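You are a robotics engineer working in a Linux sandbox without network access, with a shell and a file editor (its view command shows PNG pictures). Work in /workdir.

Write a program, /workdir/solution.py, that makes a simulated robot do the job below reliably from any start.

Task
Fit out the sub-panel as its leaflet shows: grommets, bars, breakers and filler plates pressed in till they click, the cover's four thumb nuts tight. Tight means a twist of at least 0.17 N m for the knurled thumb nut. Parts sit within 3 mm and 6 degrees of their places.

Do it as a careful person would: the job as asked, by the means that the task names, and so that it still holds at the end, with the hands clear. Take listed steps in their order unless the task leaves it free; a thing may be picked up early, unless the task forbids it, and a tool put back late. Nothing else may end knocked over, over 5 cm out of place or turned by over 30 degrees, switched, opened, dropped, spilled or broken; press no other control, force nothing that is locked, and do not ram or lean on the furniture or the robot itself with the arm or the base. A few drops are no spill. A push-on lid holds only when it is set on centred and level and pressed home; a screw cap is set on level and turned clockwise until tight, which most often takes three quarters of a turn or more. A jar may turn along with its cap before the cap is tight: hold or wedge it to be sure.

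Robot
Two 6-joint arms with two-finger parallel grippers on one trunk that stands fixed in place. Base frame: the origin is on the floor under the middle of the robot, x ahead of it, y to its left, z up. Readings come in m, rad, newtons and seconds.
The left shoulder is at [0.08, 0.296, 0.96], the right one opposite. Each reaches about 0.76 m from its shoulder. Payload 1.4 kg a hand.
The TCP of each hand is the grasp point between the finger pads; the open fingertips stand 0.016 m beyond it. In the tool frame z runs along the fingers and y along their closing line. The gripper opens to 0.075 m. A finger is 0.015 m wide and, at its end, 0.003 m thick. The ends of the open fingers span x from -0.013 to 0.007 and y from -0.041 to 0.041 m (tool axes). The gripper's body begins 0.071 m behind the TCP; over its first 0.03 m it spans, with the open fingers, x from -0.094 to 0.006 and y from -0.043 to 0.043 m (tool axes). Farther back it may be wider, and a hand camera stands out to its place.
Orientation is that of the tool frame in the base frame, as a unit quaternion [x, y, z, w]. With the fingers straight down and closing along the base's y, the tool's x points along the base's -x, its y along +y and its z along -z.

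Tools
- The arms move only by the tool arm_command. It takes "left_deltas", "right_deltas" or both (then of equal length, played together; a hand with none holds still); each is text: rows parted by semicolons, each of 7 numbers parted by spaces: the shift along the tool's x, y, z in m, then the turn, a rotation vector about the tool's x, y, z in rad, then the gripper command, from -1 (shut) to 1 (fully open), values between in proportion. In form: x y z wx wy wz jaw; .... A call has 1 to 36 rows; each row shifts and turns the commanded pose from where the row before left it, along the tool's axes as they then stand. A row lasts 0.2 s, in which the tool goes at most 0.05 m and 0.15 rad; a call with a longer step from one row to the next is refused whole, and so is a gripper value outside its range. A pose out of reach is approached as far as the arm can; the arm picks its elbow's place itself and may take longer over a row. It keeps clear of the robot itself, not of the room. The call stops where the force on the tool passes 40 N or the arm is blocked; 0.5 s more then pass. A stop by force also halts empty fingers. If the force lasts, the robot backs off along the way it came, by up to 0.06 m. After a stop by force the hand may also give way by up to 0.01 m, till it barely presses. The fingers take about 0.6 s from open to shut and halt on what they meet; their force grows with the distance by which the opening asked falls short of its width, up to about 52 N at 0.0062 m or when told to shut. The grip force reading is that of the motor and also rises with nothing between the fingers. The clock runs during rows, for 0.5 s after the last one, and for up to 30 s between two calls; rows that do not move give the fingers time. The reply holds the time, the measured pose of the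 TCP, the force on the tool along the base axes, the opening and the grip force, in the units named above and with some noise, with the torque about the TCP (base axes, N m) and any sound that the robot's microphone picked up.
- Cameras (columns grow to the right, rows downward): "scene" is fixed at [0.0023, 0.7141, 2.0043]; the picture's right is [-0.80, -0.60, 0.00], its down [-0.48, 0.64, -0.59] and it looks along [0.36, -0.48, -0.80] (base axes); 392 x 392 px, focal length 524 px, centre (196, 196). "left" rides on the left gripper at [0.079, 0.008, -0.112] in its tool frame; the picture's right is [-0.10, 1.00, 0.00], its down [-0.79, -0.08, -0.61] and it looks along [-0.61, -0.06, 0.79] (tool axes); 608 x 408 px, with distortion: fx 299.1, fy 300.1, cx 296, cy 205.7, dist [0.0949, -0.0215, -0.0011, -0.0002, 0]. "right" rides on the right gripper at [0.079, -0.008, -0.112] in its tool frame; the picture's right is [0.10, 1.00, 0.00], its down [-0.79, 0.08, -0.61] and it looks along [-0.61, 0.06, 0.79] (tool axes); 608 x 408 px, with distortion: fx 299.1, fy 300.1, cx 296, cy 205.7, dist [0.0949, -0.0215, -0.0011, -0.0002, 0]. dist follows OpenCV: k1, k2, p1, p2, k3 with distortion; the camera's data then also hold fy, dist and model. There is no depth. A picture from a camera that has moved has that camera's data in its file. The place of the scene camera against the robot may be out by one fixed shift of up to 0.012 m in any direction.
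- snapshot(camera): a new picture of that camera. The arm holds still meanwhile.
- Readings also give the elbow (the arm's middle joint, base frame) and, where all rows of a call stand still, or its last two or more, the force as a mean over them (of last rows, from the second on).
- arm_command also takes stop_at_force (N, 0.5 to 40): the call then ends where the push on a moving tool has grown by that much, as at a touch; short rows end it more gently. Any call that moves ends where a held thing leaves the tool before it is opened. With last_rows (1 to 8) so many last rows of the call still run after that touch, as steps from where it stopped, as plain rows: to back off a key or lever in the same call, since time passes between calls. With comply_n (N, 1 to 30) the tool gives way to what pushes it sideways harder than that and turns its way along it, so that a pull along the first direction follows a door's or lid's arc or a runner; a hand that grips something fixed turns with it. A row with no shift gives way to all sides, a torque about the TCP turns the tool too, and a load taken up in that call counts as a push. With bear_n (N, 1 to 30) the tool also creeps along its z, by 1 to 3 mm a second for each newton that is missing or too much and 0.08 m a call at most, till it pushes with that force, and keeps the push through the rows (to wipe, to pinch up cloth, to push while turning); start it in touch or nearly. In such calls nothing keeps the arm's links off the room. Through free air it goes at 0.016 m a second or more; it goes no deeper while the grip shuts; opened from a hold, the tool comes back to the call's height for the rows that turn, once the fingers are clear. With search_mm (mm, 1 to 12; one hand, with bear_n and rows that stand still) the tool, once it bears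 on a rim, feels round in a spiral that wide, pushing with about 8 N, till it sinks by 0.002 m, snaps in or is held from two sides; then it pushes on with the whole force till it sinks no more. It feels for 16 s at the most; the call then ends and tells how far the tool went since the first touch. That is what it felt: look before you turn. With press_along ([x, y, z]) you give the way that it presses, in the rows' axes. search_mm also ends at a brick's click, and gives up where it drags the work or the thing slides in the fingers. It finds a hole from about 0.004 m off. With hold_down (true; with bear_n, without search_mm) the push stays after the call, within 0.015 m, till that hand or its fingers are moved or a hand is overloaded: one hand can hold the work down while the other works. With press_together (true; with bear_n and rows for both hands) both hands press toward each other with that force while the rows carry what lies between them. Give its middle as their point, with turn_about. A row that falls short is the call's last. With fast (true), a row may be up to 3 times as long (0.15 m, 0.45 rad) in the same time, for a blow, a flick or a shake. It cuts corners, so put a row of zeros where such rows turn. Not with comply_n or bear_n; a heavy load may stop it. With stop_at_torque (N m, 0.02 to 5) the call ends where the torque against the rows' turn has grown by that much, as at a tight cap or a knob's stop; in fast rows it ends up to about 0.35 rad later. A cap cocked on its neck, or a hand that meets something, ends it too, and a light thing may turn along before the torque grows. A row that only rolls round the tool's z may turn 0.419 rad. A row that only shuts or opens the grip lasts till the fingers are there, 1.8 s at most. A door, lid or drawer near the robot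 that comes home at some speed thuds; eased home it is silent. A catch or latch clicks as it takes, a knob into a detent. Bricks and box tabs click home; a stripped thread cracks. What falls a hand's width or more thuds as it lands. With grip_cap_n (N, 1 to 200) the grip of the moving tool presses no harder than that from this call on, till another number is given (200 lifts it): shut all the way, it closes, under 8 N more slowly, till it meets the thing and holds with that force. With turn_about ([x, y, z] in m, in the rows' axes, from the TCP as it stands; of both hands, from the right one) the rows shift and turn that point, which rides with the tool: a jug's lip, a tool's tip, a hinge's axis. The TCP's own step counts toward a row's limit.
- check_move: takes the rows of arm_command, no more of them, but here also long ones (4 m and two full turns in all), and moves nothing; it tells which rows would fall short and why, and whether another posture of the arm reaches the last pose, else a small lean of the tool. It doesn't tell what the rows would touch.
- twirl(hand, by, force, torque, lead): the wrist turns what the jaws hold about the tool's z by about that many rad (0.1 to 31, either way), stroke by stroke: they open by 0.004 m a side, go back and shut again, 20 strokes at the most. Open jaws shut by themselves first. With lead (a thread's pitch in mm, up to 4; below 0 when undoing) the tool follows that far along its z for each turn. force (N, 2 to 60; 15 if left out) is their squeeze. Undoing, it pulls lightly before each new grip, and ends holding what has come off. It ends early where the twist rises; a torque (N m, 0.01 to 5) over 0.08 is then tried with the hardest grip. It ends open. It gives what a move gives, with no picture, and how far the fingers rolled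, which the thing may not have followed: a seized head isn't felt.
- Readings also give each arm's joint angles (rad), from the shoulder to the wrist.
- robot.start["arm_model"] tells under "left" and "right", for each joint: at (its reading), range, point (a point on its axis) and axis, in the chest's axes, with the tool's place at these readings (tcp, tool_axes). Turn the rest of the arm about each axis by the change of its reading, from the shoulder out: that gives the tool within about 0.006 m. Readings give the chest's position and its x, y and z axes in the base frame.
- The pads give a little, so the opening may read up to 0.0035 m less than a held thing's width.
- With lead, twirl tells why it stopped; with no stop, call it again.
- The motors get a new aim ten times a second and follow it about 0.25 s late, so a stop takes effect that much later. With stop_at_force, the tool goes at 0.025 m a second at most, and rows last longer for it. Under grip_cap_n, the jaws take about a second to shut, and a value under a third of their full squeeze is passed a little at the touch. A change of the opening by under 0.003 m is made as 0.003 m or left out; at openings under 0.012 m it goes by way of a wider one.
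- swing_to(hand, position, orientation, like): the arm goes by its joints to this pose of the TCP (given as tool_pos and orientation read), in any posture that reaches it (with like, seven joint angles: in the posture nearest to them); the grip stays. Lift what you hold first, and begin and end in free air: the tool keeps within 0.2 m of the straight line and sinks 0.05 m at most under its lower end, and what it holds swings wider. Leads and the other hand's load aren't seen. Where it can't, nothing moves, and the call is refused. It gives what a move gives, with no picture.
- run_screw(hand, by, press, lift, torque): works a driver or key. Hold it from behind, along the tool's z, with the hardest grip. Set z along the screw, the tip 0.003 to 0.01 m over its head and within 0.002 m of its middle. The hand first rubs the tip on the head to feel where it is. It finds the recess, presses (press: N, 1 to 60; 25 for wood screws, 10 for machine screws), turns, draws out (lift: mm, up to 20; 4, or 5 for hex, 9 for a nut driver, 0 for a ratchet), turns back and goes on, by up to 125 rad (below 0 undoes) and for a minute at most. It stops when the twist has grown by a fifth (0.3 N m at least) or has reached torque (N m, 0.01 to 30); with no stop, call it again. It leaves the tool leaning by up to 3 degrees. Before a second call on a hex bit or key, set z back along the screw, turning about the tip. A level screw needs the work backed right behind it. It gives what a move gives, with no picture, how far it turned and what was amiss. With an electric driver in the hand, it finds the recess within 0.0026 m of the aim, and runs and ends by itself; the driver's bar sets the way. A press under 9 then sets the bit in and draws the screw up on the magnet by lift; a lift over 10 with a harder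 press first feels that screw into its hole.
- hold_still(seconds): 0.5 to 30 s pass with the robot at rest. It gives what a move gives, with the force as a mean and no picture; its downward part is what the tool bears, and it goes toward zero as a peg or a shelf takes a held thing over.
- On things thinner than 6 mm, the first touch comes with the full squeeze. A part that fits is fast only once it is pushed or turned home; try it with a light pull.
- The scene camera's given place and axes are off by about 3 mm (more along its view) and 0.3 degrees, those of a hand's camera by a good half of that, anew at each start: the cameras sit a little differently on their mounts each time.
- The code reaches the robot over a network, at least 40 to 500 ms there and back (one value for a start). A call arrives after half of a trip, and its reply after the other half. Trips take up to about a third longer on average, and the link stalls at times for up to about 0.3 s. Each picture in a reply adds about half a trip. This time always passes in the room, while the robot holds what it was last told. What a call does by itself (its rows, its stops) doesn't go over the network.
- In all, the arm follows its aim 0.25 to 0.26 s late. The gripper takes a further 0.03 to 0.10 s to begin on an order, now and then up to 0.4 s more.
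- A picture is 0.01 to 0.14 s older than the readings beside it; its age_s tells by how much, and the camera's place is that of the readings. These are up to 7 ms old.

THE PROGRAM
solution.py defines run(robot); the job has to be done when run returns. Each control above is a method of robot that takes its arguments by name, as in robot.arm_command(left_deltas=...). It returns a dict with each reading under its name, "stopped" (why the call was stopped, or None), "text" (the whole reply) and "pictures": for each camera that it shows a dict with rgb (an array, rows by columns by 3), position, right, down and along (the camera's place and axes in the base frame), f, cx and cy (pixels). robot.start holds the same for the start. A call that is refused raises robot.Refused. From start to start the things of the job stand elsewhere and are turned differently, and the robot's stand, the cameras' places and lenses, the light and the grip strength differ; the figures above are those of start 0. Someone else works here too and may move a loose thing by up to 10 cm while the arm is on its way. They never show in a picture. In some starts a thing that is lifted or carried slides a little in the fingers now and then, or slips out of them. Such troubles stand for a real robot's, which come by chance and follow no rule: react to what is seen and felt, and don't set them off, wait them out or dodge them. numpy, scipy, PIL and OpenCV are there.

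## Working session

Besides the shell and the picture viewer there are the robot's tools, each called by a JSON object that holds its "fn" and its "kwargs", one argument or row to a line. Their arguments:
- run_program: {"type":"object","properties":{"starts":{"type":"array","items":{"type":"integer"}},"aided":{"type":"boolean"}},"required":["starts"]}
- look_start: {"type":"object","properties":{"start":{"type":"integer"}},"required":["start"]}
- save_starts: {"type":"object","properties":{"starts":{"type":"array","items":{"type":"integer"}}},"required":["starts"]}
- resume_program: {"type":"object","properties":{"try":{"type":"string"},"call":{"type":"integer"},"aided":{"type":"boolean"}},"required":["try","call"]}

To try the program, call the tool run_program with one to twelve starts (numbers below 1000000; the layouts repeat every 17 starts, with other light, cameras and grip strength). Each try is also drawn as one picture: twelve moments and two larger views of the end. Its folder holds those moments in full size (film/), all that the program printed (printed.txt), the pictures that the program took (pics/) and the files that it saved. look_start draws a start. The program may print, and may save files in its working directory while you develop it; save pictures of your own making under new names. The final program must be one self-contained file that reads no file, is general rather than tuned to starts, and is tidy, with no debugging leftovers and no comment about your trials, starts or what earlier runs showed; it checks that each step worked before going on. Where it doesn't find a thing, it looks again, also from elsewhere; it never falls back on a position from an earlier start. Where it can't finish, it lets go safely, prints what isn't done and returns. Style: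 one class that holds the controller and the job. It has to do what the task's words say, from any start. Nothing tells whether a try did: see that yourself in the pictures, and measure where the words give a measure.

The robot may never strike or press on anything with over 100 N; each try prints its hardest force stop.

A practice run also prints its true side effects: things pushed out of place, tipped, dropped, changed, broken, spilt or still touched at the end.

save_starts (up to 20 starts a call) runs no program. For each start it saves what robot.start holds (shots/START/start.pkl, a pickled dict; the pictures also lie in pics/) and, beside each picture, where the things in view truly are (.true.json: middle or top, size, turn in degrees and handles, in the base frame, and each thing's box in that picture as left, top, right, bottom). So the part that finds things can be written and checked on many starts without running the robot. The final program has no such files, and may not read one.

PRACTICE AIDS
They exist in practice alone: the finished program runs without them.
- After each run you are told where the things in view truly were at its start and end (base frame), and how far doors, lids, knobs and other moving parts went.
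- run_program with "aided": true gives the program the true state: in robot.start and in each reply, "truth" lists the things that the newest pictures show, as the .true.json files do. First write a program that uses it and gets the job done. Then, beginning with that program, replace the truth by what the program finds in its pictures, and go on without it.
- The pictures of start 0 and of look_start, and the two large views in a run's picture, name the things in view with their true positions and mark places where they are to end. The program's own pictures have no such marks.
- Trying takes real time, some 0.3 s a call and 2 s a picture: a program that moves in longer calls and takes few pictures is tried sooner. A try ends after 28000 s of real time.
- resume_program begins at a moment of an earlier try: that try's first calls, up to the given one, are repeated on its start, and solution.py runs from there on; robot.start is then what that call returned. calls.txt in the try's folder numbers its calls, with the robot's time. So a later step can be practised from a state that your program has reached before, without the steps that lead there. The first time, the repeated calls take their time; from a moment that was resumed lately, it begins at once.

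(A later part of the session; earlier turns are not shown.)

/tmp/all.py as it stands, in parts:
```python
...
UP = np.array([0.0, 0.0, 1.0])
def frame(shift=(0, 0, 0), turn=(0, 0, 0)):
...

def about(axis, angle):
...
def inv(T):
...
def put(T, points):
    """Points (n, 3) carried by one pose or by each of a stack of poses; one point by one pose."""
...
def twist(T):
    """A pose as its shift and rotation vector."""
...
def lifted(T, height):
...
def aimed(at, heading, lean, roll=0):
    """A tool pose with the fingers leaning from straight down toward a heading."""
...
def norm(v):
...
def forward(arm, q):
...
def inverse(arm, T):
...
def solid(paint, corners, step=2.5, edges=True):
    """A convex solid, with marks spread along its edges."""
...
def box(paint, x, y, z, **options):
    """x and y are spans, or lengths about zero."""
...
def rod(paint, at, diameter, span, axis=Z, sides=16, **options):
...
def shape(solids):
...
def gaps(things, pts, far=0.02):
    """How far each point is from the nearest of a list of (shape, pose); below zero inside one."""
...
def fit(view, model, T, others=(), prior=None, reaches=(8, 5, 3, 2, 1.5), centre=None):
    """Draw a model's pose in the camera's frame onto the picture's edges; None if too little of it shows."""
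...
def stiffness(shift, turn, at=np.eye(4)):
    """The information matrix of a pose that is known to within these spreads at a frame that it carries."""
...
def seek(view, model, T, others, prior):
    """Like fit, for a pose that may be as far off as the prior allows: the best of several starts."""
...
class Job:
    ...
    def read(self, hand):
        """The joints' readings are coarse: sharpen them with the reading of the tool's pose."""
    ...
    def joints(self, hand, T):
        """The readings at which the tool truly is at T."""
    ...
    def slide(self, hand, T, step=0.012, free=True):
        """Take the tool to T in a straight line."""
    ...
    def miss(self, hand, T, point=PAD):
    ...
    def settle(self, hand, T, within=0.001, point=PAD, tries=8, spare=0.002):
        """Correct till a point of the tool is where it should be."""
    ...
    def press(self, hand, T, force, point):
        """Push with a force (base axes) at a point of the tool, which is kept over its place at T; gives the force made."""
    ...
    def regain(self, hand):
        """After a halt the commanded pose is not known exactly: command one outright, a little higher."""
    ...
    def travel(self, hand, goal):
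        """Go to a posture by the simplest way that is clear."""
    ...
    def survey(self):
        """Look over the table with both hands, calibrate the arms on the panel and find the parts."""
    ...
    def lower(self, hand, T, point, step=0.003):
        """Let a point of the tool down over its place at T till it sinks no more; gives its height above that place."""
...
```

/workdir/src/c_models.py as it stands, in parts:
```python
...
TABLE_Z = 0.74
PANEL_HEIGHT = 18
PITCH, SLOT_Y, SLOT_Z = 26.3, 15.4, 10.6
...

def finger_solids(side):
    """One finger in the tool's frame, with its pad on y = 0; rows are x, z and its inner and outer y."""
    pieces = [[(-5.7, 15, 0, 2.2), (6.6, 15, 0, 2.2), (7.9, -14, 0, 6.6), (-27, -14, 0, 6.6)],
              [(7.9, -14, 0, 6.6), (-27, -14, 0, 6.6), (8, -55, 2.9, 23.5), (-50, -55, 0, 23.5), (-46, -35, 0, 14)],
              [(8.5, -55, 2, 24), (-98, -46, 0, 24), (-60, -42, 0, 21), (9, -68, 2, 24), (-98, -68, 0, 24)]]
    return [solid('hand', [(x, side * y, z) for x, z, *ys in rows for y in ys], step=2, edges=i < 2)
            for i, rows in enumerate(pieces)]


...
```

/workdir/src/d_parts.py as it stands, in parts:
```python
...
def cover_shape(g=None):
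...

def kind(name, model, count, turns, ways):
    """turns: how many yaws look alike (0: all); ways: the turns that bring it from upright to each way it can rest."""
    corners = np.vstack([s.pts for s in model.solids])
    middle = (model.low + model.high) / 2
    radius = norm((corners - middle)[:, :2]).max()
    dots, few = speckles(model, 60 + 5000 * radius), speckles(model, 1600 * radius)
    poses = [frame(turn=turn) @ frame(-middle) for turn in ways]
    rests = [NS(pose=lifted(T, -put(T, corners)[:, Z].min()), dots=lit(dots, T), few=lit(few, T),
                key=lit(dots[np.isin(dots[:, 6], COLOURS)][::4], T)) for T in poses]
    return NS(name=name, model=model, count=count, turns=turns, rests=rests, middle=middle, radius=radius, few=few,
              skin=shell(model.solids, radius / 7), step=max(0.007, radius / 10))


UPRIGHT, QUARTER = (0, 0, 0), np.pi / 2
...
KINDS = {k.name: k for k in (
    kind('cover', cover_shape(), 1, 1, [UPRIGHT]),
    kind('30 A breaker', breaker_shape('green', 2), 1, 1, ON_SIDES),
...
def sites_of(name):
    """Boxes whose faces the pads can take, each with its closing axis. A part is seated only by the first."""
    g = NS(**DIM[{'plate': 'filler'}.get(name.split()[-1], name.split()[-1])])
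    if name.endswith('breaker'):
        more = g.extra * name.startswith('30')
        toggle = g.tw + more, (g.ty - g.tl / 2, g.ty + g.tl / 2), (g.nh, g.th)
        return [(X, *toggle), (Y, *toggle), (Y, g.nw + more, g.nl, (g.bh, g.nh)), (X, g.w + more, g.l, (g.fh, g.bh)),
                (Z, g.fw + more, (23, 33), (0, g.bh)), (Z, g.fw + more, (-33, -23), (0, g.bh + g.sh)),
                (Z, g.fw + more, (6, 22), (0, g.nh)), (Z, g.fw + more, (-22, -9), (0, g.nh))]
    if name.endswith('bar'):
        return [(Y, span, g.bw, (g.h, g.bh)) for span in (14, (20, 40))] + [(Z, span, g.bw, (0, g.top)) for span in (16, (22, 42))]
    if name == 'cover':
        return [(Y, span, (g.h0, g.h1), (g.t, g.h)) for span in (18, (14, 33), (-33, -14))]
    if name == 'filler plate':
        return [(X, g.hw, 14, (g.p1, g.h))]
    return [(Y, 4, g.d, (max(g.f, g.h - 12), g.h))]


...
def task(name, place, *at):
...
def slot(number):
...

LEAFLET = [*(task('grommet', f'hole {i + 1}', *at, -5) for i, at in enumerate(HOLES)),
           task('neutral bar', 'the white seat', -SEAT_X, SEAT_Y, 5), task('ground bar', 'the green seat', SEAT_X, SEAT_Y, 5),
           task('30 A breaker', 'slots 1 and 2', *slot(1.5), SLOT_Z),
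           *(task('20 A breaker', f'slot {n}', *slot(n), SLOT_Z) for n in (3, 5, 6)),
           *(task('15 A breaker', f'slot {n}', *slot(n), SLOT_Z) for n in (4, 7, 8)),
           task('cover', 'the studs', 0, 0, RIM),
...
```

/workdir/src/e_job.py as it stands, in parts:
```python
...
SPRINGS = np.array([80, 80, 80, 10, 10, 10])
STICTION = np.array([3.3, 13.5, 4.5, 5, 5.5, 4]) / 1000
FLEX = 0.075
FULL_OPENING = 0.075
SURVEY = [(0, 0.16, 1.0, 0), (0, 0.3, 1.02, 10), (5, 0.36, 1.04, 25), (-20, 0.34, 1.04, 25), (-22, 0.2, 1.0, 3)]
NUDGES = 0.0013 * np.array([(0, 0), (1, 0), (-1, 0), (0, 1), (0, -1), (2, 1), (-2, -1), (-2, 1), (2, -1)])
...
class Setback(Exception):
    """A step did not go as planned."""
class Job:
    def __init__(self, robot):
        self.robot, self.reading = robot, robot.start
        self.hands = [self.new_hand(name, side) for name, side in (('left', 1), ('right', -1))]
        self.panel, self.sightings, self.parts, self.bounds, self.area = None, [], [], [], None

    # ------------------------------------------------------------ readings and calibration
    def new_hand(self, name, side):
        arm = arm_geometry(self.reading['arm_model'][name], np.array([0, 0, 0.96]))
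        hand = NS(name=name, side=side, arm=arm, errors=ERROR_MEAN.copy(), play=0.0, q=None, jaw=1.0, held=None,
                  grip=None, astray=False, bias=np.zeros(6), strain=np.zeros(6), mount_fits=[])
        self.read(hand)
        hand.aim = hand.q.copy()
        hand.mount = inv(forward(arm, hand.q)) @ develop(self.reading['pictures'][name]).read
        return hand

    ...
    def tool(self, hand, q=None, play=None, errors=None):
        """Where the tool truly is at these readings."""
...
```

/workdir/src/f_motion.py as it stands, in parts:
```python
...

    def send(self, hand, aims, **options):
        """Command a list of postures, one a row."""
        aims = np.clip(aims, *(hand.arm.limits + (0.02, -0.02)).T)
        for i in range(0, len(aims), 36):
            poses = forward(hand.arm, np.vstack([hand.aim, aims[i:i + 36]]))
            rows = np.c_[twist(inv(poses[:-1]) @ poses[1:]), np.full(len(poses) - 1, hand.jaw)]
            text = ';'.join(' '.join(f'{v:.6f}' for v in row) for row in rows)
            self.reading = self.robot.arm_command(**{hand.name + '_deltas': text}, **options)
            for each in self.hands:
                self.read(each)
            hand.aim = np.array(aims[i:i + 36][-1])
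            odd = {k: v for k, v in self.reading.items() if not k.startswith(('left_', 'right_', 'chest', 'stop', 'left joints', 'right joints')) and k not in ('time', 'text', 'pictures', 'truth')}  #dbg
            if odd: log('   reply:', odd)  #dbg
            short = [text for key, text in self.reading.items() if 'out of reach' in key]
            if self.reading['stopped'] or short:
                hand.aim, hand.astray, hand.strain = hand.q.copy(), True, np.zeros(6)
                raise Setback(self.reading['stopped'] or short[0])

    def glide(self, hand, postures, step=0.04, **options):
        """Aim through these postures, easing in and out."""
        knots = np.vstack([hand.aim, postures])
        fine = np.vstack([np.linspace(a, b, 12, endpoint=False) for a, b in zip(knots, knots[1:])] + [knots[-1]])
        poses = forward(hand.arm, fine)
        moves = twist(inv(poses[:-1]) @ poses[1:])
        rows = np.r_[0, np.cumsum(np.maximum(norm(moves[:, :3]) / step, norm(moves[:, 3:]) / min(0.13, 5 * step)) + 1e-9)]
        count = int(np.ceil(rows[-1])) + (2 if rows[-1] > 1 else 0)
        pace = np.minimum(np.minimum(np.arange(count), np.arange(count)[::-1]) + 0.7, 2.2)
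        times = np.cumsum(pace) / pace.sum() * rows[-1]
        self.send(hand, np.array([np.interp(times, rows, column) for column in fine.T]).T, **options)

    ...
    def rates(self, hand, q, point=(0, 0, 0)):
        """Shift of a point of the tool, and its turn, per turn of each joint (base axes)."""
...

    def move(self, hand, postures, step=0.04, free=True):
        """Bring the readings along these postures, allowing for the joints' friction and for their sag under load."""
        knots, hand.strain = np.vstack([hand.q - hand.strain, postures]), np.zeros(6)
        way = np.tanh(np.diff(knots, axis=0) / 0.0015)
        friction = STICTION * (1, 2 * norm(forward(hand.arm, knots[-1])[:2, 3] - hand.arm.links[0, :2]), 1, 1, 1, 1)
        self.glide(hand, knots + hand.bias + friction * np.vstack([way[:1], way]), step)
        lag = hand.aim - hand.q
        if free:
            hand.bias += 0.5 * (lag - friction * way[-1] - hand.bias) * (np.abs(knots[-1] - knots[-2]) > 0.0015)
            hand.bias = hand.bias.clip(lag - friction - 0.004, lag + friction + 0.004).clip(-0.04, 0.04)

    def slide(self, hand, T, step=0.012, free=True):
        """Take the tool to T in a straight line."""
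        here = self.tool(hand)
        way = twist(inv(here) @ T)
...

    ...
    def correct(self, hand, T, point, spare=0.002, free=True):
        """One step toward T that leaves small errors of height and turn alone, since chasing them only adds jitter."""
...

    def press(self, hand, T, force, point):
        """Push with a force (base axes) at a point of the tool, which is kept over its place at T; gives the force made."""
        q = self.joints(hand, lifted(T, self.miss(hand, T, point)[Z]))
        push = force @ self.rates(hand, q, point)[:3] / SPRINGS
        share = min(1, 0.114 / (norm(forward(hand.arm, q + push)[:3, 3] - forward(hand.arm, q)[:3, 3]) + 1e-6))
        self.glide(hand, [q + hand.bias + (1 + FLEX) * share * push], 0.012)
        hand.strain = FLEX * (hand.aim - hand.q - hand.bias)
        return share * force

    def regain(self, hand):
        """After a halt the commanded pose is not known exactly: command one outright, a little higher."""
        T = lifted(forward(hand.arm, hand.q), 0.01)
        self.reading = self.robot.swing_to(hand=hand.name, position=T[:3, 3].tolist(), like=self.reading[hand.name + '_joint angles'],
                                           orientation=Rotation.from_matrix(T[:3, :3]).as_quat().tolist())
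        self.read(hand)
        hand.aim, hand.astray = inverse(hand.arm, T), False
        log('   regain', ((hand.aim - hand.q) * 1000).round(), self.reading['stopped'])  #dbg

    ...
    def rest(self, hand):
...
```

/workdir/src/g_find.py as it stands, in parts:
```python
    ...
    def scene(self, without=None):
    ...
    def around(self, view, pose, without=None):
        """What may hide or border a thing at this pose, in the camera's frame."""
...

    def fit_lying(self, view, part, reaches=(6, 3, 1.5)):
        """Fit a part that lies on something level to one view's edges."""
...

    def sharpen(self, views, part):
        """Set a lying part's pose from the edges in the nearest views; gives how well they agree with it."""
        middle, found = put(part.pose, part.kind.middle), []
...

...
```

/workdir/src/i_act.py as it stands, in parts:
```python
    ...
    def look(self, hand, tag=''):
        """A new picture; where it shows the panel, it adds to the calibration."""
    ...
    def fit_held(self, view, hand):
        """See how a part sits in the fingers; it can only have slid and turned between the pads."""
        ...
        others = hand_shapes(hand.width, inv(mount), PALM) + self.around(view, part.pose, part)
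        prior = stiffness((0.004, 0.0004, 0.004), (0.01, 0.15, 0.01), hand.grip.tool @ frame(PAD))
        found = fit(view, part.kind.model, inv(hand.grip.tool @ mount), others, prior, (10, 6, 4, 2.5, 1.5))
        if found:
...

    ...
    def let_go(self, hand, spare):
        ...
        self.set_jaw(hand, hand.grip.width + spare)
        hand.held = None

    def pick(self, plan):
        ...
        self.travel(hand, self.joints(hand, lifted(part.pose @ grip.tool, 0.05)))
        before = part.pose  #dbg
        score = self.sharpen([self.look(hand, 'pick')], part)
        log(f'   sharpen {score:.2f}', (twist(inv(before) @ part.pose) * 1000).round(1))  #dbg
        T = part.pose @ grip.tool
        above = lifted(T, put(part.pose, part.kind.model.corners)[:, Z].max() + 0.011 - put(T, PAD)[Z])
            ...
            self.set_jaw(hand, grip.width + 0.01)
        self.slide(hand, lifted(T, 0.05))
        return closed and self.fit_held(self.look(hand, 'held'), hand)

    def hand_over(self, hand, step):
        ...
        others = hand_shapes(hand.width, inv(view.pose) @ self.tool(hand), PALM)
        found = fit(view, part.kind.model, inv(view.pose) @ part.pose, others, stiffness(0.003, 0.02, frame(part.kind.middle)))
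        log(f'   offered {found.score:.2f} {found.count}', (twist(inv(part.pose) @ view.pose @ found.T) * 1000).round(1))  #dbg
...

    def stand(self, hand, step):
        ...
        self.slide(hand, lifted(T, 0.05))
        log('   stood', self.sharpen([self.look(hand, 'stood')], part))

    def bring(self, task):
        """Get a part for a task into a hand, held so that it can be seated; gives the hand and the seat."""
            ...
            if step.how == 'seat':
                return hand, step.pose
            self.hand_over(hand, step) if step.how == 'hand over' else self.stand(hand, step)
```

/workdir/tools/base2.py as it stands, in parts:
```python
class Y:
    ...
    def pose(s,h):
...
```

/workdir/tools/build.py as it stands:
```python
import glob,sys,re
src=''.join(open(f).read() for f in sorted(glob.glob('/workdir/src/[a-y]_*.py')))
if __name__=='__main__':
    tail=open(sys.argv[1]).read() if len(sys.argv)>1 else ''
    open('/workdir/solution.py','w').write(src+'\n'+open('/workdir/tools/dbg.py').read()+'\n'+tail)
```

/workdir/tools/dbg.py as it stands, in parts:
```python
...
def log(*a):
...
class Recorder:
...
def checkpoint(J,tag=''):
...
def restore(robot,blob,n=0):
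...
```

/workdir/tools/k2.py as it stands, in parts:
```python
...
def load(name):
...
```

```bash
cd /workdir; W=170 tools/lg 021_start10 'travel\|panel\|view\|settle' | sed -n '10,32p;58,100p' | cut -c1-170
```

```text
 seat right depth 0 value 0.90
 CHECKPOINT 43 brought
 held 0.49 292 [0.2 -0.1 -2.4 -0.6 -24.4 1.2]
 held 0.50 293 [0.1 -0.1 -0.1 -0.3 -0.3 1.]
 down [-0.1 0.8 10.7] [-0.1 1. 7.4] [-1.1 1.8 7.8] [-1.4 1.5 6.8] [-1.6 1.7 6.9]
 press 4 [-1.3 1.3 6.7] [0.4 0.2 -0.2] F [-1. -1.8 1.2]
 press 8 [-2.8 2.6 6.2] [0.5 0.3 0.2] F [2. 0.7 3.9]
 relaxed [-1.2 1.4 5.] [0.2 0.1 -0.2] F [0.1 -0.5 0.]
 held 0.51 291 [-0.1 -0.1 0.2 -1.1 24.6 -0.5]
 down [-0.5 -0.3 4.7] [-1. 0.3 4.2] [-2.2 1.6 4.7] [-1.9 1.5 3.9]
 press 4 [-1.2 2.6 2.9] [2. 0.1 -0.2] F [1. 0.2 1.7]
 press 8 [-2.6 2.6 3.3] [2. 0.4 -0.1] F [2. 2.1 5.6]
 press 12 [-2.8 1.8 3.5] [1.8 0.4 0.] F [1.6 1.3 8.5]
 press 16 [-2.6 2.5 3.4] [1.8 0.5 -0.] F [-1.4 -2.3 11.1]
 relaxed [0.1 1.7 2.8] [1.7 0.1 -0.3] F [-1. -1.7 0.1]
 held 0.50 293 [0.1 -0.1 -0. -1.7 5.6 0.6]
 down [0.7 1.3 4.8] [1. 1.7 3.8] [1.2 1.9 1.8] [1.2 1.9 1.7] [1.2 1.9 1.7] [1.2 1.9 1.7]
 press 4 [-0.8 2.7 3.1] [2.6 -0.2 -0.6] F [1.7 0.1 1.5]
 press 8 [-2.5 2.2 3.1] [2.3 -0. -0.3] F [-0.8 -2.3 4.3]
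 press 12 [-2.8 2.3 3.4] [2.3 0.1 -0.2] F [1.9 1.8 10.5]
 press 16 [-2.7 2. 3.5] [2.3 0.1 -0.2] F [0.7 1.2 13.2]
 relaxed [-0.5 1.4 2.2] [2.1 -0.4 -0.4] F [0.4 -0.4 -0.2]
 held 0.51 293 [0. -0. -0. -1. 0.3 0.]
 press 16 [-3.4 -0.3 3.3] [2.8 -0.1 0.] F [1.4 0.7 12.8]
 relaxed [-0.6 0.1 3.1] [2.9 -0.6 -0.4] F [2.5 1.5 0.4]
 held 0.51 291 [0. -0. 0. -0.1 5.7 -0.6]
 down [0.5 0.5 6.] [0.4 0.5 6.1] [0.5 0.5 6.]
 press 4 [-0.6 0.4 2.4] [3.1 -0.9 -0.2] F [-0.2 -1.7 0.6]
 press 8 [-2.2 0.5 3.1] [3.1 -0.6 -0.1] F [-1. -1.7 4.6]
 press 12 [-3. 0.6 3.] [3.1 -0.4 -0.1] F [0.4 0.6 9.2]
 press 16 [-2.7 0.9 2.8] [3.2 -0.5 0.] F [0.6 2.1 13.6]
 relaxed [-0.7 0.3 2.8] [3. -0.9 -0.2] F [-0.2 -1.4 1.3]
 held 0.51 292 [-0. -0. 0. -0.3 -0.1 0.]
 down [-0.9 -0.1 4.3] [-1.4 0.8 3.4] [-2.4 1.6 2.8] [-2.3 1.5 2.9]
 press 4 [-1. 0.3 2.5] [3.7 0.4 -0.2] F [-2.9 -4.3 -0.3]
 press 8 [-2.3 0.3 3.1] [3.6 0.5 0.] F [2.2 2.3 5.3]
 press 12 [-2.8 -0.1 2.8] [3.6 0.6 0.1] F [2.3 2.7 9.4]
 press 16 [-2.1 0.3 2.6] [3.4 0.5 0.1] F [-0.4 -1.7 12.4]
 reply: {'heard': 'snap'}
 relaxed [-1. 2.4 0.6] [3.9 0.3 -0.1] F [0.1 -1.3 -0.2]
 held 0.51 290 [0.1 0.1 -0.2 -2.5 -34.6 3.3]
 RESULT 30 A breaker slots 1 and 2 False
 CHECKPOINT 186 slot 3
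 pick 20 A breaker left depth 1 value 0.12 then hand over [0.388 0.274 0.752]
 sharpen 0.57 [0. 1.9 0.4 11. 0. 0.]
 closed 48.3 of 50.8 51.1
 held 0.45 136 [-0.8 0.2 -2.1 2.7 -4.4 2.8]
 hand over left depth 1 value 0.13
 offered 0.58 161 [0.2 0.5 0.4 0.4 -6.4 2.4]
 closed 18.1 of 18.0 50.4
 held 0.56 172 [-1.2 -0.1 2.6 0.6 21. -8.9]
 seat right depth 0 value 0.35
 CHECKPOINT 205 brought
 held 0.50 175 [0.7 -0.1 -2.7 -0.7 -22.9 0.6]
 held 0.51 178 [0.5 -0.1 -0.7 0.2 14.2 -0.5]
 down [-0.7 1.3 66.6] [0.1 0.3 63.9] [0.4 0.1 60.] [0.3 0.3 57.5] [0.3 0.1 57.2] [0.1 0.4 56.7] [0.4 0.2 53.5]
 press 4 [10.8 -15.1 38.9] [-2.9 -2.2 0.1] F [-2.8 -2.9 -0.6]
 press 8 [21. -30.6 12.1] [-6.2 -4.3 0.7] F [-1.1 -0.1 4.]
 relaxed [1. -3.6 13.7] [-0.6 -0.2 0.2] F [-0.7 0.4 0.2]
 held 0.61 176 [-1.2 -0. 1.4 0.6 -42.3 3.9]
 down [-0.5 0.3 15.6] [-0.5 0.2 15.6] [-0.6 0.4 14.2] [-0.8 0.6 14.2]
 press 4 [2.8 -6.7 6.] [-3.8 -0.5 0.7] F [0.7 1.7 0.9]
 press 8 [1.9 -5.5 6.6] [-3.5 -0.3 0.7] F [1.8 2. 9.4]
 relaxed [1.3 -2. 7.3] [-2.8 -0.2 0.4] F [-2.6 -2.2 0.4]
 held 0.59 176 [-0.1 -0. 0.2 0.3 0.7 2.1]
 down [0.7 2.9 11.] [0.7 3.1 11.9] [0.6 3.4 11.7]
```

```bash
cd /workdir; export OMP_NUM_THREADS=1 OPENBLAS_NUM_THREADS=1
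python3 - <<'E'
s=open('src/c_models.py').read()
a=s.index('PANEL_HEIGHT = 18'); b=s.index('def finger_solids')
s=s[:a]+'''PANEL_HEIGHT = 21.8
PITCH, SLOT_Y, SLOT_Z = 26.2, 16.2, 10
HOLES = [(-75, 80.7), (0, 80.7), (75, 80.7)]
SEAT_X, SEAT_Y = 65, -63.9
STUDS = [(-147, -87.1), (147, 87.1), (147, -87.1), (-147, 87.1)]
RIM = 61.4


def ridge(axis, at, span, **options):
    """A rib or rail of the slots, at a place along an axis."""
    pts = [(at + s * half, t, z) for s in (-1, 1) for t in span for half, z in ((2.5, SLOT_Z), (2.5, 13.6), (0.8, 15.8))]
    return solid('black', np.array(pts)[:, [axis, 1 - axis, Z]], step=6, **options)


def panel_shape():
    """x runs to the right, y to the back, z up from the panel's floor."""
    solids = [box('steel', 330, 210, (-3.6, 0), step=8), box('board', 360.2, 236.8, (-PANEL_HEIGHT, -3.6), step=8),
              box('black', 269.6, (-22.7, 54.5), (0, SLOT_Z), step=5)]
    for s, paint in ((-1, 'white'), (1, 'green')):
        solids += [box('steel', (s * 162, s * 165), 210, (0, RIM), step=6), box('steel', 330, (s * 102, s * 105), (0, RIM), step=6),
                   ridge(Y, SLOT_Y + s * 36.1, (-133, 133)),
                   box(paint, (s * SEAT_X - 49.6, s * SEAT_X + 49.6), (SEAT_Y - 12.7, SEAT_Y + 12.7), (0, 7.7), step=4)]
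    for x, y in STUDS:
        solids += [box('steel', np.sign(x) * np.array([131.5, 165]), np.sign(y) * np.array([72, 105]), (RIM - 3, RIM), step=3),
                   rod('metal', (x, y), 5, (RIM, RIM + 18.2), sides=12)]
    solids += [rod('hole', at, 20.4, (0, 0.1), sides=24) for at in HOLES]
    solids += [ridge(X, k * PITCH, (SLOT_Y - 36, SLOT_Y + 36), edges=abs(k) == 5) for k in range(-5, 6)]
    for x in np.arange(-4.5, 5) * PITCH:
        solids.append(box('copper', (x - 6.4, x + 6.4), (24.1, 47.1), (SLOT_Z, SLOT_Z + 0.1), step=3))
    return shape(solids)


'''+s[b:]
open('src/c_models.py','w').write(s)
def sub(f,a,b):
    s=open(f).read(); assert a in s,(f,a); open(f,'w').write(s.replace(a,b))
sub('src/d_parts.py',"*at, -5)","*at, -8.7)")
sub('src/d_parts.py',"-SEAT_X, SEAT_Y, 5), task('ground bar', 'the green seat', SEAT_X, SEAT_Y, 5)","-SEAT_X, SEAT_Y, 2.5), task('ground bar', 'the green seat', SEAT_X, SEAT_Y, 2.5)")
sub('src/d_parts.py',"(Z, g.fw + more, (23, 33), (0, g.bh)), (Z, g.fw + more, (-33, -23), (0, g.bh + g.sh)),","(Z, g.fw + more, (23, 33), (0, g.bh)), (Z, g.fw + more, (-33, -23), (0, g.bh)),")
E
cat > /tmp/x.py <<'E'
def run(robot):
    J=Job(Recorder(robot)); J.survey(); h=J.hands[0]; checkpoint(J)
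    at=put(J.panel,np.array([*slot(8),10])/1000); head=np.arctan2(at[1]-0.3,at[0]-0.06)
    T=aimed(at,head,np.radians(40))@frame((0,0,-0.016)); point=np.array([0,0,0.016])
    def st(t): log(t,(J.miss(h,T,point)*1000).round(1),'aimoff %.0f'%(norm(forward(h.arm,h.aim)[:3,3]-forward(h.arm,h.q)[:3,3])*1000),'F',h.force,J.reading['stopped'],J.reading['time'])
    J.travel(h,J.joints(h,lifted(T,0.05)))
    for mode in range(4):
      try:
        J.slide(h,lifted(T,0.008)); J.settle(h,lifted(T,0.008),0.001,point); J.lower(h,T,point); st('contact')
        for F in (6,12,20): m=J.press(h,T,-F*UP,point); st('press %.1f'%norm(m))
        A=forward(h.arm,h.aim); way=A[:3,:3].T@(A[:3,3]-forward(h.arm,h.q)[:3,3]); way/=norm(way)
        for k in range(3):
            if mode==0: J.reading=J.robot.arm_command(left_deltas=';'.join(['0 0 0 0 0 0 -1']*10),bear_n=(20,25,30)[k],press_along=way.tolist())
            if mode==1: J.reading=J.robot.arm_command(left_deltas=';'.join(['0 0 0 0 0 0 -1']*10),bear_n=(20,25,30)[k],press_along=way.tolist(),hold_down=True)
            if mode==2: J.reading=J.robot.arm_command(left_deltas='%f %f %f 0 0 0 -1'%tuple(way*0.04),stop_at_force=30)
            if mode==3: J.reading=J.robot.arm_command(left_deltas='%f %f %f 0 0 0 -1'%tuple(way*0.045))
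            J.read(h); st('mode %d'%mode); log(J.reading['text'][:60].replace('\n',' | '),{k:v for k,v in J.reading.items() if not k.startswith(('left_','right_','chest','stop')) and k not in('time','text','pictures')})
            if J.reading['stopped']: break
      except (Setback,robot.Refused) as e: log('setback',e)
      h.strain=np.zeros(6); J.regain(h); st('regained')
E
python3 tools/build.py /tmp/x.py; python3 -c "import solution"
```

```text
(no output)
```

{"fn": "run_program", "kwargs": {
  "starts": [8]
}}

```text
start 8: the program ran to its end; ended at 176 s after 97 calls; force stops 0; side effects: none; picture: runs/022_start8/film.png
truly, at the start (base frame, m): panel cover middle [0.425, -0.414, 0.751], turned 172.0 degrees; cable grommet middle [0.394, 0.187, 0.75], turned -28.0 degrees; cable grommet middle [0.273, 0.123, 0.75], turned -82.0 degrees; cable grommet middle [0.353, -0.231, 0.75], turned 169.0 degrees; neutral bar middle [0.339, 0.216, 0.751], turned -76.0 degrees; ground bar middle [0.598, 0.468, 0.748], turned 138.0 degrees; twenty amp breaker middle [0.453, 0.377, 0.752], turned 87.0 degrees; fifteen amp breaker middle [0.601, 0.233, 0.752], turned -102.0 degrees; fifteen amp breaker middle [0.575, 0.352, 0.752], turned 169.0 degrees; twenty amp breaker middle [0.416, 0.456, 0.777], turned 63.0 degrees; fifteen amp breaker middle [0.477, 0.178, 0.777], turned -84.0 degrees; twenty amp breaker middle [0.313, 0.433, 0.752], turned -12.0 degrees; thirty amp breaker middle [0.454, 0.274, 0.766], turned -38.0 degrees; knurled thumb nut middle [0.293, 0.062, 0.747], turned -58.0 degrees; knurled thumb nut middle [0.321, -0.096, 0.747], turned -54.0 degrees; knurled thumb nut middle [0.292, -0.025, 0.747], turned 90.0 degrees
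truly, at the end (base frame, m): panel cover middle [0.425, -0.414, 0.751], turned 172.0 degrees; cable grommet middle [0.394, 0.187, 0.75], turned -28.0 degrees; cable grommet middle [0.273, 0.123, 0.75], turned -82.0 degrees; cable grommet middle [0.353, -0.231, 0.75], turned 169.0 degrees; neutral bar middle [0.339, 0.216, 0.751], turned -76.0 degrees; ground bar middle [0.598, 0.468, 0.748], turned 138.0 degrees; twenty amp breaker middle [0.453, 0.377, 0.752], turned 87.0 degrees; fifteen amp breaker middle [0.601, 0.233, 0.752], turned -102.0 degrees; fifteen amp breaker middle [0.575, 0.352, 0.752], turned 169.0 degrees; twenty amp breaker middle [0.416, 0.456, 0.777], turned 63.0 degrees; fifteen amp breaker middle [0.477, 0.178, 0.777], turned -84.0 degrees; twenty amp breaker middle [0.313, 0.433, 0.752], turned -12.0 degrees; thirty amp breaker middle [0.454, 0.274, 0.766], turned -38.0 degrees; knurled thumb nut middle [0.293, 0.062, 0.747], turned -58.0 degrees; knurled thumb nut middle [0.321, -0.096, 0.747], turned -54.0 degrees; knurled thumb nut middle [0.292, -0.025, 0.747], turned 90.0 degrees
```

```bash
cd /workdir; W=260 tools/lg 022 'travel\|panel\|view\|settle\|down'
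```

```text
 CHECKPOINT 24 
 contact [1. 1.6 13.4] aimoff 35 F [-1.8 1.2 11.6] None 66.6
 press 6.0 [1.4 0.4 14.9] aimoff 76 F [2.1 -1.3 14.7] None 68.6
 press 12.0 [0.2 0.6 13.3] aimoff 124 F [7.8 -6.2 19.6] None 70.8
 press 13.3 [0.3 0.3 13.] aimoff 136 F [8.3 -8.1 22.4] None 72.5
 mode 0 [0.2 0.4 13.] aimoff 136 F [7.1 -7.4 21.4] None 75.3
 time: 75.3 | left_tool_pos: [0.4742, -0.092, 0.7931] | left_orie {"left joints allow a turn about the tool's z of": [2.094, -2.094]}
 mode 0 [0.4 0.2 14.7] aimoff 137 F [8.4 -7.4 24.9] None 78.1
 time: 78.1 | left_tool_pos: [0.4745, -0.092, 0.7946] | left_orie {"left joints allow a turn about the tool's z of": [2.094, -2.094]}
 mode 0 [1. -0.2 18.2] aimoff 140 F [7.9 -7.9 30.3] None 81.0
 time: 81.0 | left_tool_pos: [0.4746, -0.0926, 0.7978] | left_ori {"left joints allow a turn about the tool's z of": [2.094, -2.094]}
 regain [-3. -6. 0. 27. 4. -0.] None
 regained [0.9 0.7 21.] aimoff 5 F [4.1 -3.9 -0.2] None 82.1
 contact [-0.7 1.7 11.6] aimoff 39 F [0.3 0.2 12.6] None 101.6
 press 6.0 [0.2 0.5 14.9] aimoff 80 F [3.9 -3.4 16.8] None 103.6
 press 12.0 [-0.6 1. 13.1] aimoff 127 F [7.6 -6.7 20.5] None 105.9
 press 13.3 [-0.9 0.7 12.8] aimoff 139 F [8. -6.4 21.7] None 107.5
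 mode 1 [-1. 0.8 12.6] aimoff 138 F [6.6 -6.8 20.7] None 110.3
 time: 110.3 | left_tool_pos: [0.4733, -0.0914, 0.7927] | left_or {"left joints allow a turn about the tool's z of": [2.094, -2.094]}
 mode 1 [-0.6 0.4 14.4] aimoff 140 F [8.3 -8.7 24.2] None 113.1
 time: 113.1 | left_tool_pos: [0.474, -0.0913, 0.7944] | left_ori {"left joints allow a turn about the tool's z of": [2.094, -2.094]}
 mode 1 [-0.2 0.3 17.5] aimoff 142 F [8.2 -8.3 30.1] None 116.0
 time: 116.0 | left_tool_pos: [0.474, -0.0914, 0.7972] | left_ori {"left joints allow a turn about the tool's z of": [2.094, -2.094]}
 regain [-2. -3. -1. 24. 4. -2.] None
 regained [-0.5 1.8 21.1] aimoff 5 F [-1.3 1.2 -1.5] None 117.1
 contact [-3.1 4. 10.5] aimoff 36 F [-1.1 2.2 13.] None 137.2
 press 6.0 [-2.2 2.6 13.7] aimoff 78 F [3.4 -1.7 16.6] None 139.5
 press 12.0 [-3.1 3.3 12.4] aimoff 125 F [6.4 -5.3 21.3] None 141.7
 press 13.3 [-3.4 2.6 11.5] aimoff 136 F [4.1 -2.3 23.3] None 143.3
 mode 2 [3.4 -0.8 32.5] aimoff 155 F [-2.1 1.7 2.2] stopped in row 1 (left hand): the arm was blocked (hand on something outside); the commanded pose is now the measured one 145.9
 time: 145.9 | left_tool_pos: [0.4779, -0.0919, 0.8119] | left_or {"left joints allow a turn about the tool's z of": [2.094, -2.094]}
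 regain [-2. -17. -7. 1. 0. -1.] None
 regained [-3.3 6.7 23.2] aimoff 13 F [-1.9 2. -1.1] None 146.9
 contact [-1.9 4.1 10.4] aimoff 39 F [1.4 1.4 14.5] None 167.4
 press 6.0 [-1.3 2.6 14.1] aimoff 80 F [5.1 -5.8 17.7] None 169.5
 press 12.0 [-2.7 2.7 12.4] aimoff 125 F [6.4 -5.8 20.5] None 171.7
 press 13.3 [-2.9 2. 13.3] aimoff 138 F [8.2 -7.4 23.9] None 173.3
 mode 3 [3.6 -1.9 35.7] aimoff 159 F [-2. 1.1 2.7] stopped in row 1 (left hand): the arm was blocked (hand on something outside); the commanded pose is now the measured one 174.8
 time: 174.8 | left_tool_pos: [0.4785, -0.0923, 0.8149] | left_or {"left joints allow a turn about the tool's z of": [2.094, -2.094]}
 regain [-1. -17. -4. -1. 2. 0.] None
 regained [-2.4 5.3 27.1] aimoff 12 F [0.1 -0.9 -1.5] None 175.8
```

```bash
cd /workdir; export OMP_NUM_THREADS=1 OPENBLAS_NUM_THREADS=1
python3 - <<'E'
def sub(f,a,b):
    s=open(f).read(); assert a in s,(f,a); open(f,'w').write(s.replace(a,b))
def cut(f,a,b,new):
    s=open(f).read(); i=s.index(a); j=s.index(b,i) if b else len(s); open(f,'w').write(s[:i]+new+s[j:])
f='src/f_motion.py'
cut(f,'    def send(','    def glide(','''    def command(self, hand, rows, **options):
        text = ';'.join(' '.join(f'{v:.6f}' for v in (*row, hand.jaw)) for row in rows)
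        self.reading = self.robot.arm_command(**{hand.name + '_deltas': text}, **options)
        self.clicked |= 'snap' in self.reading.get('heard', '')
        for each in self.hands:
            self.read(each)
        odd = {k: v for k, v in self.reading.items() if not k.startswith(('left_', 'right_', 'chest', 'stop', 'left joints', 'right joints')) and k not in ('time', 'text', 'pictures', 'truth')}  #dbg
        if odd: log('   reply:', odd)  #dbg
        short = [text for key, text in self.reading.items() if 'out of reach' in key]
        if self.reading['stopped'] or short:
            hand.aim, hand.astray, hand.strain = hand.q.copy(), True, np.zeros(6)
            raise Setback(self.reading['stopped'] or short[0])

    def send(self, hand, aims, **options):
        """Command a list of postures, one a row."""
        aims = np.clip(aims, *(hand.arm.limits + (0.02, -0.02)).T)
        for i in range(0, len(aims), 36):
            poses = forward(hand.arm, np.vstack([hand.aim, aims[i:i + 36]]))
            self.command(hand, twist(inv(poses[:-1]) @ poses[1:]), **options)
            hand.aim = aims[i:i + 36][-1]

''')
cut(f,'    def move(','    def slide(','''    def friction(self, hand, q):
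        """How far each joint's aim has to lead before it moves."""
        return STICTION * (1, 2 * norm(forward(hand.arm, q)[:2, 3] - hand.arm.links[0, :2]), 1, 1, 1, 1)

    def burden(self, hand, q):
        """How far each joint's aim has to lead to bear the weight in the hand."""
        if not hand.load:
            return np.zeros(6)
        return hand.load * self.rates(hand, q, inv(hand.grip.tool)[:3, 3])[Z] / SPRINGS

    def move(self, hand, postures, step=0.04, free=True):
        """Bring the readings along these postures, allowing for the joints' friction and for their sag under load."""
        knots = np.vstack([hand.q - hand.strain, postures])
        way, friction = np.tanh(np.diff(knots, axis=0) / 0.0015), self.friction(hand, knots[-1])
        burdens = np.array([self.burden(hand, q) for q in knots])
        self.glide(hand, knots + hand.bias + (1 + FLEX) * burdens + friction * np.vstack([way[:1], way]), step)
        lag, hand.strain = hand.aim - hand.q - burdens[-1], FLEX * burdens[-1]
        if free:
            hand.bias += 0.5 * (lag - friction * way[-1] - hand.bias) * (np.abs(knots[-1] - knots[-2]) > 0.0015)
            hand.bias = hand.bias.clip(lag - friction - 0.004, lag + friction + 0.004).clip(-0.025, 0.025)

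''')
cut(f,'    def press(','    def regain(','''    def press(self, hand, T, force, point):
        """Push down with a force at a point of the tool, which is kept over its place at T; gives the force made."""
        q = self.joints(hand, lifted(T, self.miss(hand, T, point)[Z]))
        push = -force * self.rates(hand, q, point)[Z] / SPRINGS
        share = min(1, LONGEST_LEAD / (norm(forward(hand.arm, q + push)[:3, 3] - forward(hand.arm, q)[:3, 3]) + 1e-6))
        self.glide(hand, [q + hand.bias + (1 + FLEX) * share * push + self.friction(hand, q) * np.tanh(push / 0.004)], 0.012)
        hand.strain = FLEX * share * push
        return share * force

    def bear(self, hand, force):
        """Go on from the hardest press that a command can make to a harder one."""
        aim = forward(hand.arm, hand.aim)
        way = (aim[:3, 3] - forward(hand.arm, hand.q)[:3, 3]) @ aim[:3, :3]
        hand.astray = True
        self.command(hand, np.zeros((10, 6)), bear_n=force, press_along=(way / norm(way)).tolist())

''')
sub(f,"hand.aim, hand.astray = inverse(hand.arm, T), False","hand.aim, hand.astray, hand.strain = inverse(hand.arm, T), False, np.zeros(6)")
f='src/e_job.py'
sub(f,"FLEX = 0.075\n","FLEX = 0.075\nLONGEST_LEAD = 0.1\n")
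sub(f,"grip=None, astray","grip=None, load=0, astray")
sub(f,"self.bounds, self.area = None, [], [], [], None","self.bounds, self.area = None, [], [], [], None\n        self.clicked = False")
f='src/g_find.py'
cut(f,'    def fit_lying(','    def sharpen(','''    def fit_lying(self, view, part, closely=False):
        """Fit a part that lies on something level to one view's edges."""
        prior, up = stiffness(0.005, 0.08 if part.kind.turns else 0.002, frame(part.kind.middle)), part.pose[Z, :3]
        prior += stiffness((1, 1, 0.002 if closely else 0.001), (0.005, 0.005, 9), frame(part.kind.middle) @ inv(part.pose * (1, 1, 1, 0) + np.diag((0, 0, 0, 1))))
        problem = view, part.kind.model, inv(view.pose) @ part.pose, self.around(view, part.pose, part), prior
        return seek(*problem) if closely else fit(*problem, (6, 3, 1.5))

    def recheck(self, view, part):
        """Set a lying part's pose as a close view shows it; gives how well they agree."""
        found = self.fit_lying(view, part, closely=True)
        if not found:
            return 0
        middle, shift = put(part.pose, part.kind.middle), view.pose @ found.T @ inv(part.pose)
        log(f'   recheck {found.score:.2f} {found.count}', ((put(shift, middle) - middle) * 1000).round(1), (twist(shift)[3:] * 1000).round())  #dbg
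        if found.score > 0.35:
            part.pose = frame(put(shift, middle)) @ about(Z, twist(shift)[5]) @ frame(-middle) @ part.pose
        return found.score

''')
f='src/i_act.py'
sub(f,"found = fit(view, part.kind.model, inv(hand.grip.tool @ mount), others, prior, (10, 6, 4, 2.5, 1.5))","found = seek(view, part.kind.model, inv(hand.grip.tool @ mount), others, prior)")
sub(f,"(0.004, 0.0004, 0.004), (0.01, 0.15, 0.01)","(0.003, 0.0004, 0.003), (0.01, 0.07, 0.01)")
sub(f,'''        before = part.pose  #dbg
        score = self.sharpen([self.look(hand, 'pick')], part)
        log(f'   sharpen {score:.2f}', (twist(inv(before) @ part.pose) * 1000).round(1))  #dbg
''','''        self.recheck(self.look(hand, 'pick'), part)
''')
sub(f,"log('   stood', self.sharpen([self.look(hand, 'stood')], part))","self.recheck(self.look(hand, 'stood'), part)")
sub(f,"found = fit(view, part.kind.model, inv(view.pose) @ part.pose, others, stiffness(0.003, 0.02, frame(part.kind.middle)))","found = seek(view, part.kind.model, inv(view.pose) @ part.pose, others, stiffness(0.003, 0.025, frame(part.kind.middle)))")
sub(f,"self.slide(hand, lifted(T, 0.05))\n        return closed","hand.load = part.kind.weight * closed\n        self.slide(hand, lifted(T, 0.05))\n        return closed")
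sub(f,"        hand.held = None\n","        hand.held, hand.load = None, 0\n")
f='src/d_parts.py'
sub(f,"def kind(name, model, count, turns, ways):","def kind(name, model, count, turns, ways, weight=0):")
sub(f,"few=few,\n","few=few, weight=weight,\n")
sub(f,"cover_shape(), 1, 1, [UPRIGHT])","cover_shape(), 1, 1, [UPRIGHT], weight=3)")
E
cat > src/j_seat.py <<'E'


    # ------------------------------------------------------------ seating a part

    def hover(self, hand, seat):
        """Bring the held part over its seat (given on the panel), just clear of all that is there, checking both by eye."""
        part, heights = hand.held, np.arange(0.1, 0.012, -0.002)
        room = gaps(self.scene(part)[1:], put(lifted(self.panel @ seat, heights), part.kind.skin)).min(1)
        height = heights[np.cumprod(room > 0.006).sum() - 1]
        self.rest(self.other(hand))
        self.travel(hand, self.joints(hand, lifted(self.panel @ seat @ hand.grip.tool, height + 0.02)))
        for _ in range(2):
            self.fit_held(self.look(hand, 'hover'), hand)
            self.settle(hand, lifted(self.panel @ seat @ hand.grip.tool, height), 0.001, inv(hand.grip.tool)[:3, 3])

    def lower(self, hand, T, point):
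        """Let a point of the tool down over its place at T till a light push sinks it no more; gives its height."""
        lowest, stalls, trace = self.miss(hand, T, point)[Z], 0, []
        while stalls < 4 and lowest > -0.006:
            if stalls < 2:
                self.correct(hand, lifted(T, self.miss(hand, T, point)[Z] - 0.003 - 0.002 * stalls), point, 0, False)
            else:
                self.press(hand, T, 1.2 * (stalls - 1), point)
            height = self.miss(hand, T, point)[Z]
            lowest, stalls = (height, 0) if height < lowest - 0.001 else (lowest, stalls + 1)
            trace.append(('*' if stalls > 2 else '') + ' '.join(map(str, (self.panel[:3, :3].T @ self.miss(hand, T, point) * 1000).round(1))) + ' |')  #dbg
        log('   down', len(trace), *trace[-9:])  #dbg
        return lowest

    def push_home(self, hand, seat):
        """Feel the held part into its seat and press ever harder till it clicks."""
        self.hover(hand, seat)
        T, point, self.clicked = self.panel @ seat @ hand.grip.tool, inv(hand.grip.tool)[:3, 3], False
        def st(t): log('  ', t, (self.panel[:3, :3].T @ self.miss(hand, T, point) * 1000).round(1), np.degrees(twist(inv(self.panel @ seat) @ self.tool(hand) @ inv(hand.grip.tool))[3:]).round(1), 'F', hand.force, self.clicked)  #dbg
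        for offset in NUDGES:
            aim = frame(self.panel[:3, :2] @ offset) @ T
            if offset.any():
                self.settle(hand, lifted(aim, self.miss(hand, T, point)[Z] + 0.006), 0.0008, point)
            if self.lower(hand, aim, point) < 0.011:
                for force in range(5, 32, 4):
                    if hand.astray or self.press(hand, aim, force, point) < force:
                        self.bear(hand, min(force + 1, 30))
                    st(f'press {force} {hand.astray}')  #dbg
                    if self.clicked or force > 10 and self.miss(hand, T, point)[Z] > 0.0085:
                        break
            self.regain(hand, 0) if hand.astray else self.press(hand, aim, 0, point)
            st('relaxed')  #dbg
            if self.clicked:
                break
            self.fit_held(self.look(hand, 'stuck'), hand)
            T, point = self.panel @ seat @ hand.grip.tool, inv(hand.grip.tool)[:3, 3]
        part = hand.held
        self.let_go(hand, 0.006)
        self.slide(hand, lifted(self.tool(hand), 0.05))
        part.pose = self.panel @ seat
        self.look(hand, 'left')
        return self.clicked

    def lay_cover(self, hand, seat):
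        self.hover(hand, seat)
        T, point = self.panel @ seat @ hand.grip.tool, inv(hand.grip.tool)[:3, 3]
        log('   load', hand.force, hand.moment, (hand.bias * 1000).round())
        other = self.other(hand)
        for side in (0.19, 0.1):
            self.travel(other, self.joints(other, aimed(put(self.panel, (-other.side * 0.2, -side, 0.16)), -other.side * 0.7, 0.3)))
            self.look(other, 'aside')
        for offset in NUDGES:
            aim = frame(self.panel[:3, :2] @ offset) @ T
            if offset.any():
                self.settle(hand, lifted(aim, self.miss(hand, T, point)[Z] + 0.006), 0.0008, point)
            height = self.lower(hand, aim, point)
            self.look(other, 'aside')
            if height < 0.004:
                break
        part = hand.held
        self.let_go(hand, 0.012)
        self.slide(hand, lifted(self.tool(hand), 0.05))
        part.pose = self.panel @ seat
        self.look(hand, 'left')
        return height < 0.004
E
python3 - <<'E'
def sub(f,a,b):
    s=open(f).read(); assert a in s,(f,a); open(f,'w').write(s.replace(a,b))
sub('/workdir/src/f_motion.py','def regain(self, hand):','def regain(self, hand, rise=0.01):')
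sub('/workdir/src/f_motion.py','T = lifted(forward(hand.arm, hand.q), 0.01)','T = lifted(forward(hand.arm, hand.q - hand.strain), rise)')
sub('/workdir/src/i_act.py','return hand, step.pose','return hand, inv(self.panel) @ step.pose')
E
cat > tools/x3.py <<'E'
def trial(robot,tasks,J=None):
    if J is None: J=Job(Recorder(robot)); J.survey()
    n=0
    for tk in [LEAFLET[i] for i in tasks]:
        checkpoint(J,tk.place)
        try:
            r=J.bring(tk)
            if r:
                part=r[0].held; checkpoint(J,'brought'); log('RESULT',tk.kind.name,tk.place,(J.lay_cover if tk.kind.name=='cover' else J.push_home)(*r)); part.task=tk
            else: log('RESULT none',tk.place)
        except Setback as e:
            log('SETBACK',e); n+=1
            for h in J.hands:
                if h.astray: J.regain(h)
            if n>1 or any(h.held for h in J.hands): return
    for h in J.hands: J.rest(h)
    checkpoint(J,'end')
E
(cat tools/x3.py; echo "def run(robot): trial(robot,(5,6,12,17))") > /tmp/x.py; python3 tools/build.py /tmp/x.py; python3 -c "import solution"
```

```text
(no output)
```

{"fn": "run_program", "kwargs": {
  "starts": [10,6]
}}

```text
start 10: the program ran to its end; ended at 523 s after 322 calls; force stops 0; side effects: sp filler1 is still touched; picture: runs/023_start10/film.png
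truly, at the start (base frame, m): panel cover middle [0.44, -0.435, 0.751], turned -10.0 degrees; cable grommet middle [0.327, -0.214, 0.75], turned 85.0 degrees; cable grommet middle [0.33, 0.137, 0.75], turned 3.0 degrees; cable grommet middle [0.394, -0.228, 0.75], turned 175.0 degrees; neutral bar middle [0.315, 0.467, 0.748], turned -55.0 degrees; ground bar middle [0.355, 0.354, 0.751], turned -90.0 degrees; twenty amp breaker middle [0.287, 0.356, 0.752], turned 90.0 degrees; fifteen amp breaker middle [0.435, 0.485, 0.752], turned -67.0 degrees; fifteen amp breaker middle [0.387, 0.189, 0.777], turned -170.0 degrees; twenty amp breaker middle [0.602, 0.392, 0.752], turned -152.0 degrees; fifteen amp breaker middle [0.478, 0.192, 0.752], turned 163.0 degrees; twenty amp breaker middle [0.394, 0.271, 0.752], turned 104.0 degrees; thirty amp breaker middle [0.41, 0.383, 0.766], turned 171.0 degrees; knurled thumb nut middle [0.29, 0.251, 0.747], turned -70.0 degrees; knurled thumb nut middle [0.293, -0.01, 0.747], turned 86.0 degrees; knurled thumb nut middle [0.319, 0.072, 0.747], turned 165.0 degrees
truly, at the end (base frame, m): panel cover middle [0.471, -0.029, 0.835], turned -90.0 degrees; cable grommet middle [0.327, -0.214, 0.75], turned 85.0 degrees; cable grommet middle [0.33, 0.137, 0.75], turned 3.0 degrees; cable grommet middle [0.394, -0.228, 0.75], turned 175.0 degrees; neutral bar middle [0.315, 0.467, 0.748], turned -55.0 degrees; ground bar middle [0.347, 0.353, 0.752], turned -87.0 degrees; twenty amp breaker middle [0.287, 0.356, 0.752], turned 90.0 degrees; fifteen amp breaker middle [0.435, 0.485, 0.752], turned -67.0 degrees; fifteen amp breaker middle [0.387, 0.189, 0.777], turned -170.0 degrees; twenty amp breaker middle [0.602, 0.392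, 0.752], turned -152.0 degrees; twenty amp breaker middle [0.488, 0.036, 0.81], turned -90.0 degrees; thirty amp breaker middle [0.488, 0.075, 0.81], turned -90.0 degrees; knurled thumb nut middle [0.293, -0.01, 0.747], turned 86.0 degrees; knurled thumb nut middle [0.319, 0.072, 0.747], turned 165.0 degrees; knurled thumb nut middle [0.273, 0.057, 0.747], turned -5.0 degrees; filler plate middle [0.486, -0.122, 0.835], turned -90.0 degrees

start 6: the program ran to its end; ended at 463 s after 343 calls; force stops 0; side effects: sp filler1 is still touched; picture: runs/023_start6/film.png
truly, at the start (base frame, m): panel cover middle [0.368, -0.357, 0.751], turned 13.0 degrees; cable grommet middle [0.32, 0.493, 0.75], turned 137.0 degrees; cable grommet middle [0.289, -0.171, 0.75], turned 81.0 degrees; cable grommet middle [0.204, 0.077, 0.75], turned -67.0 degrees; neutral bar middle [0.323, 0.344, 0.748], turned 103.0 degrees; ground bar middle [0.421, 0.469, 0.748], turned 134.0 degrees; twenty amp breaker middle [0.506, 0.194, 0.777], turned -121.0 degrees; fifteen amp breaker middle [0.482, 0.257, 0.777], turned -95.0 degrees; fifteen amp breaker middle [0.527, 0.34, 0.752], turned -112.0 degrees; twenty amp breaker middle [0.529, 0.443, 0.752], turned -160.0 degrees; fifteen amp breaker middle [0.242, 0.015, 0.752], turned 56.0 degrees; twenty amp breaker middle [0.285, 0.192, 0.752], turned 32.0 degrees; thirty amp breaker middle [0.408, 0.349, 0.766], turned 82.0 degrees; knurled thumb nut middle [0.287, -0.036, 0.747], turned 99.0 degrees; knurled thumb nut middle [0.202, -0.048, 0.747], turned -14.0 degrees; knurled thumb nut middle [0.256, 0.101, 0.747], turned 64.0 degrees
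truly, at the end (base frame, m): panel cover middle [0.421, -0.031, 0.835], turned -90.0 degrees; cable grommet middle [0.289, -0.171, 0.75], turned 81.0 degrees; cable grommet middle [0.204, 0.077, 0.75], turned -67.0 degrees; neutral bar middle [0.323, 0.344, 0.748], turned 103.0 degrees; twenty amp breaker middle [0.438, 0.036, 0.81], turned -89.0 degrees; fifteen amp breaker middle [0.474, 0.219, 0.752], turned -114.0 degrees; fifteen amp breaker middle [0.527, 0.34, 0.752], turned -112.0 degrees; twenty amp breaker middle [0.529, 0.443, 0.752], turned -160.0 degrees; fifteen amp breaker middle [0.242, 0.015, 0.752], turned 56.0 degrees; twenty amp breaker middle [0.285, 0.192, 0.752], turned 32.0 degrees; thirty amp breaker middle [0.438, 0.075, 0.81], turned -90.0 degrees; knurled thumb nut middle [0.287, -0.036, 0.747], turned 99.0 degrees; knurled thumb nut middle [0.209, -0.148, 0.747], turned 167.0 degrees; knurled thumb nut middle [0.202, -0.048, 0.747], turned -14.0 degrees; knurled thumb nut middle [0.256, 0.101, 0.747], turned 64.0 degrees; filler plate middle [0.236, 0.312, 0.749], turned 29.0 degrees
```

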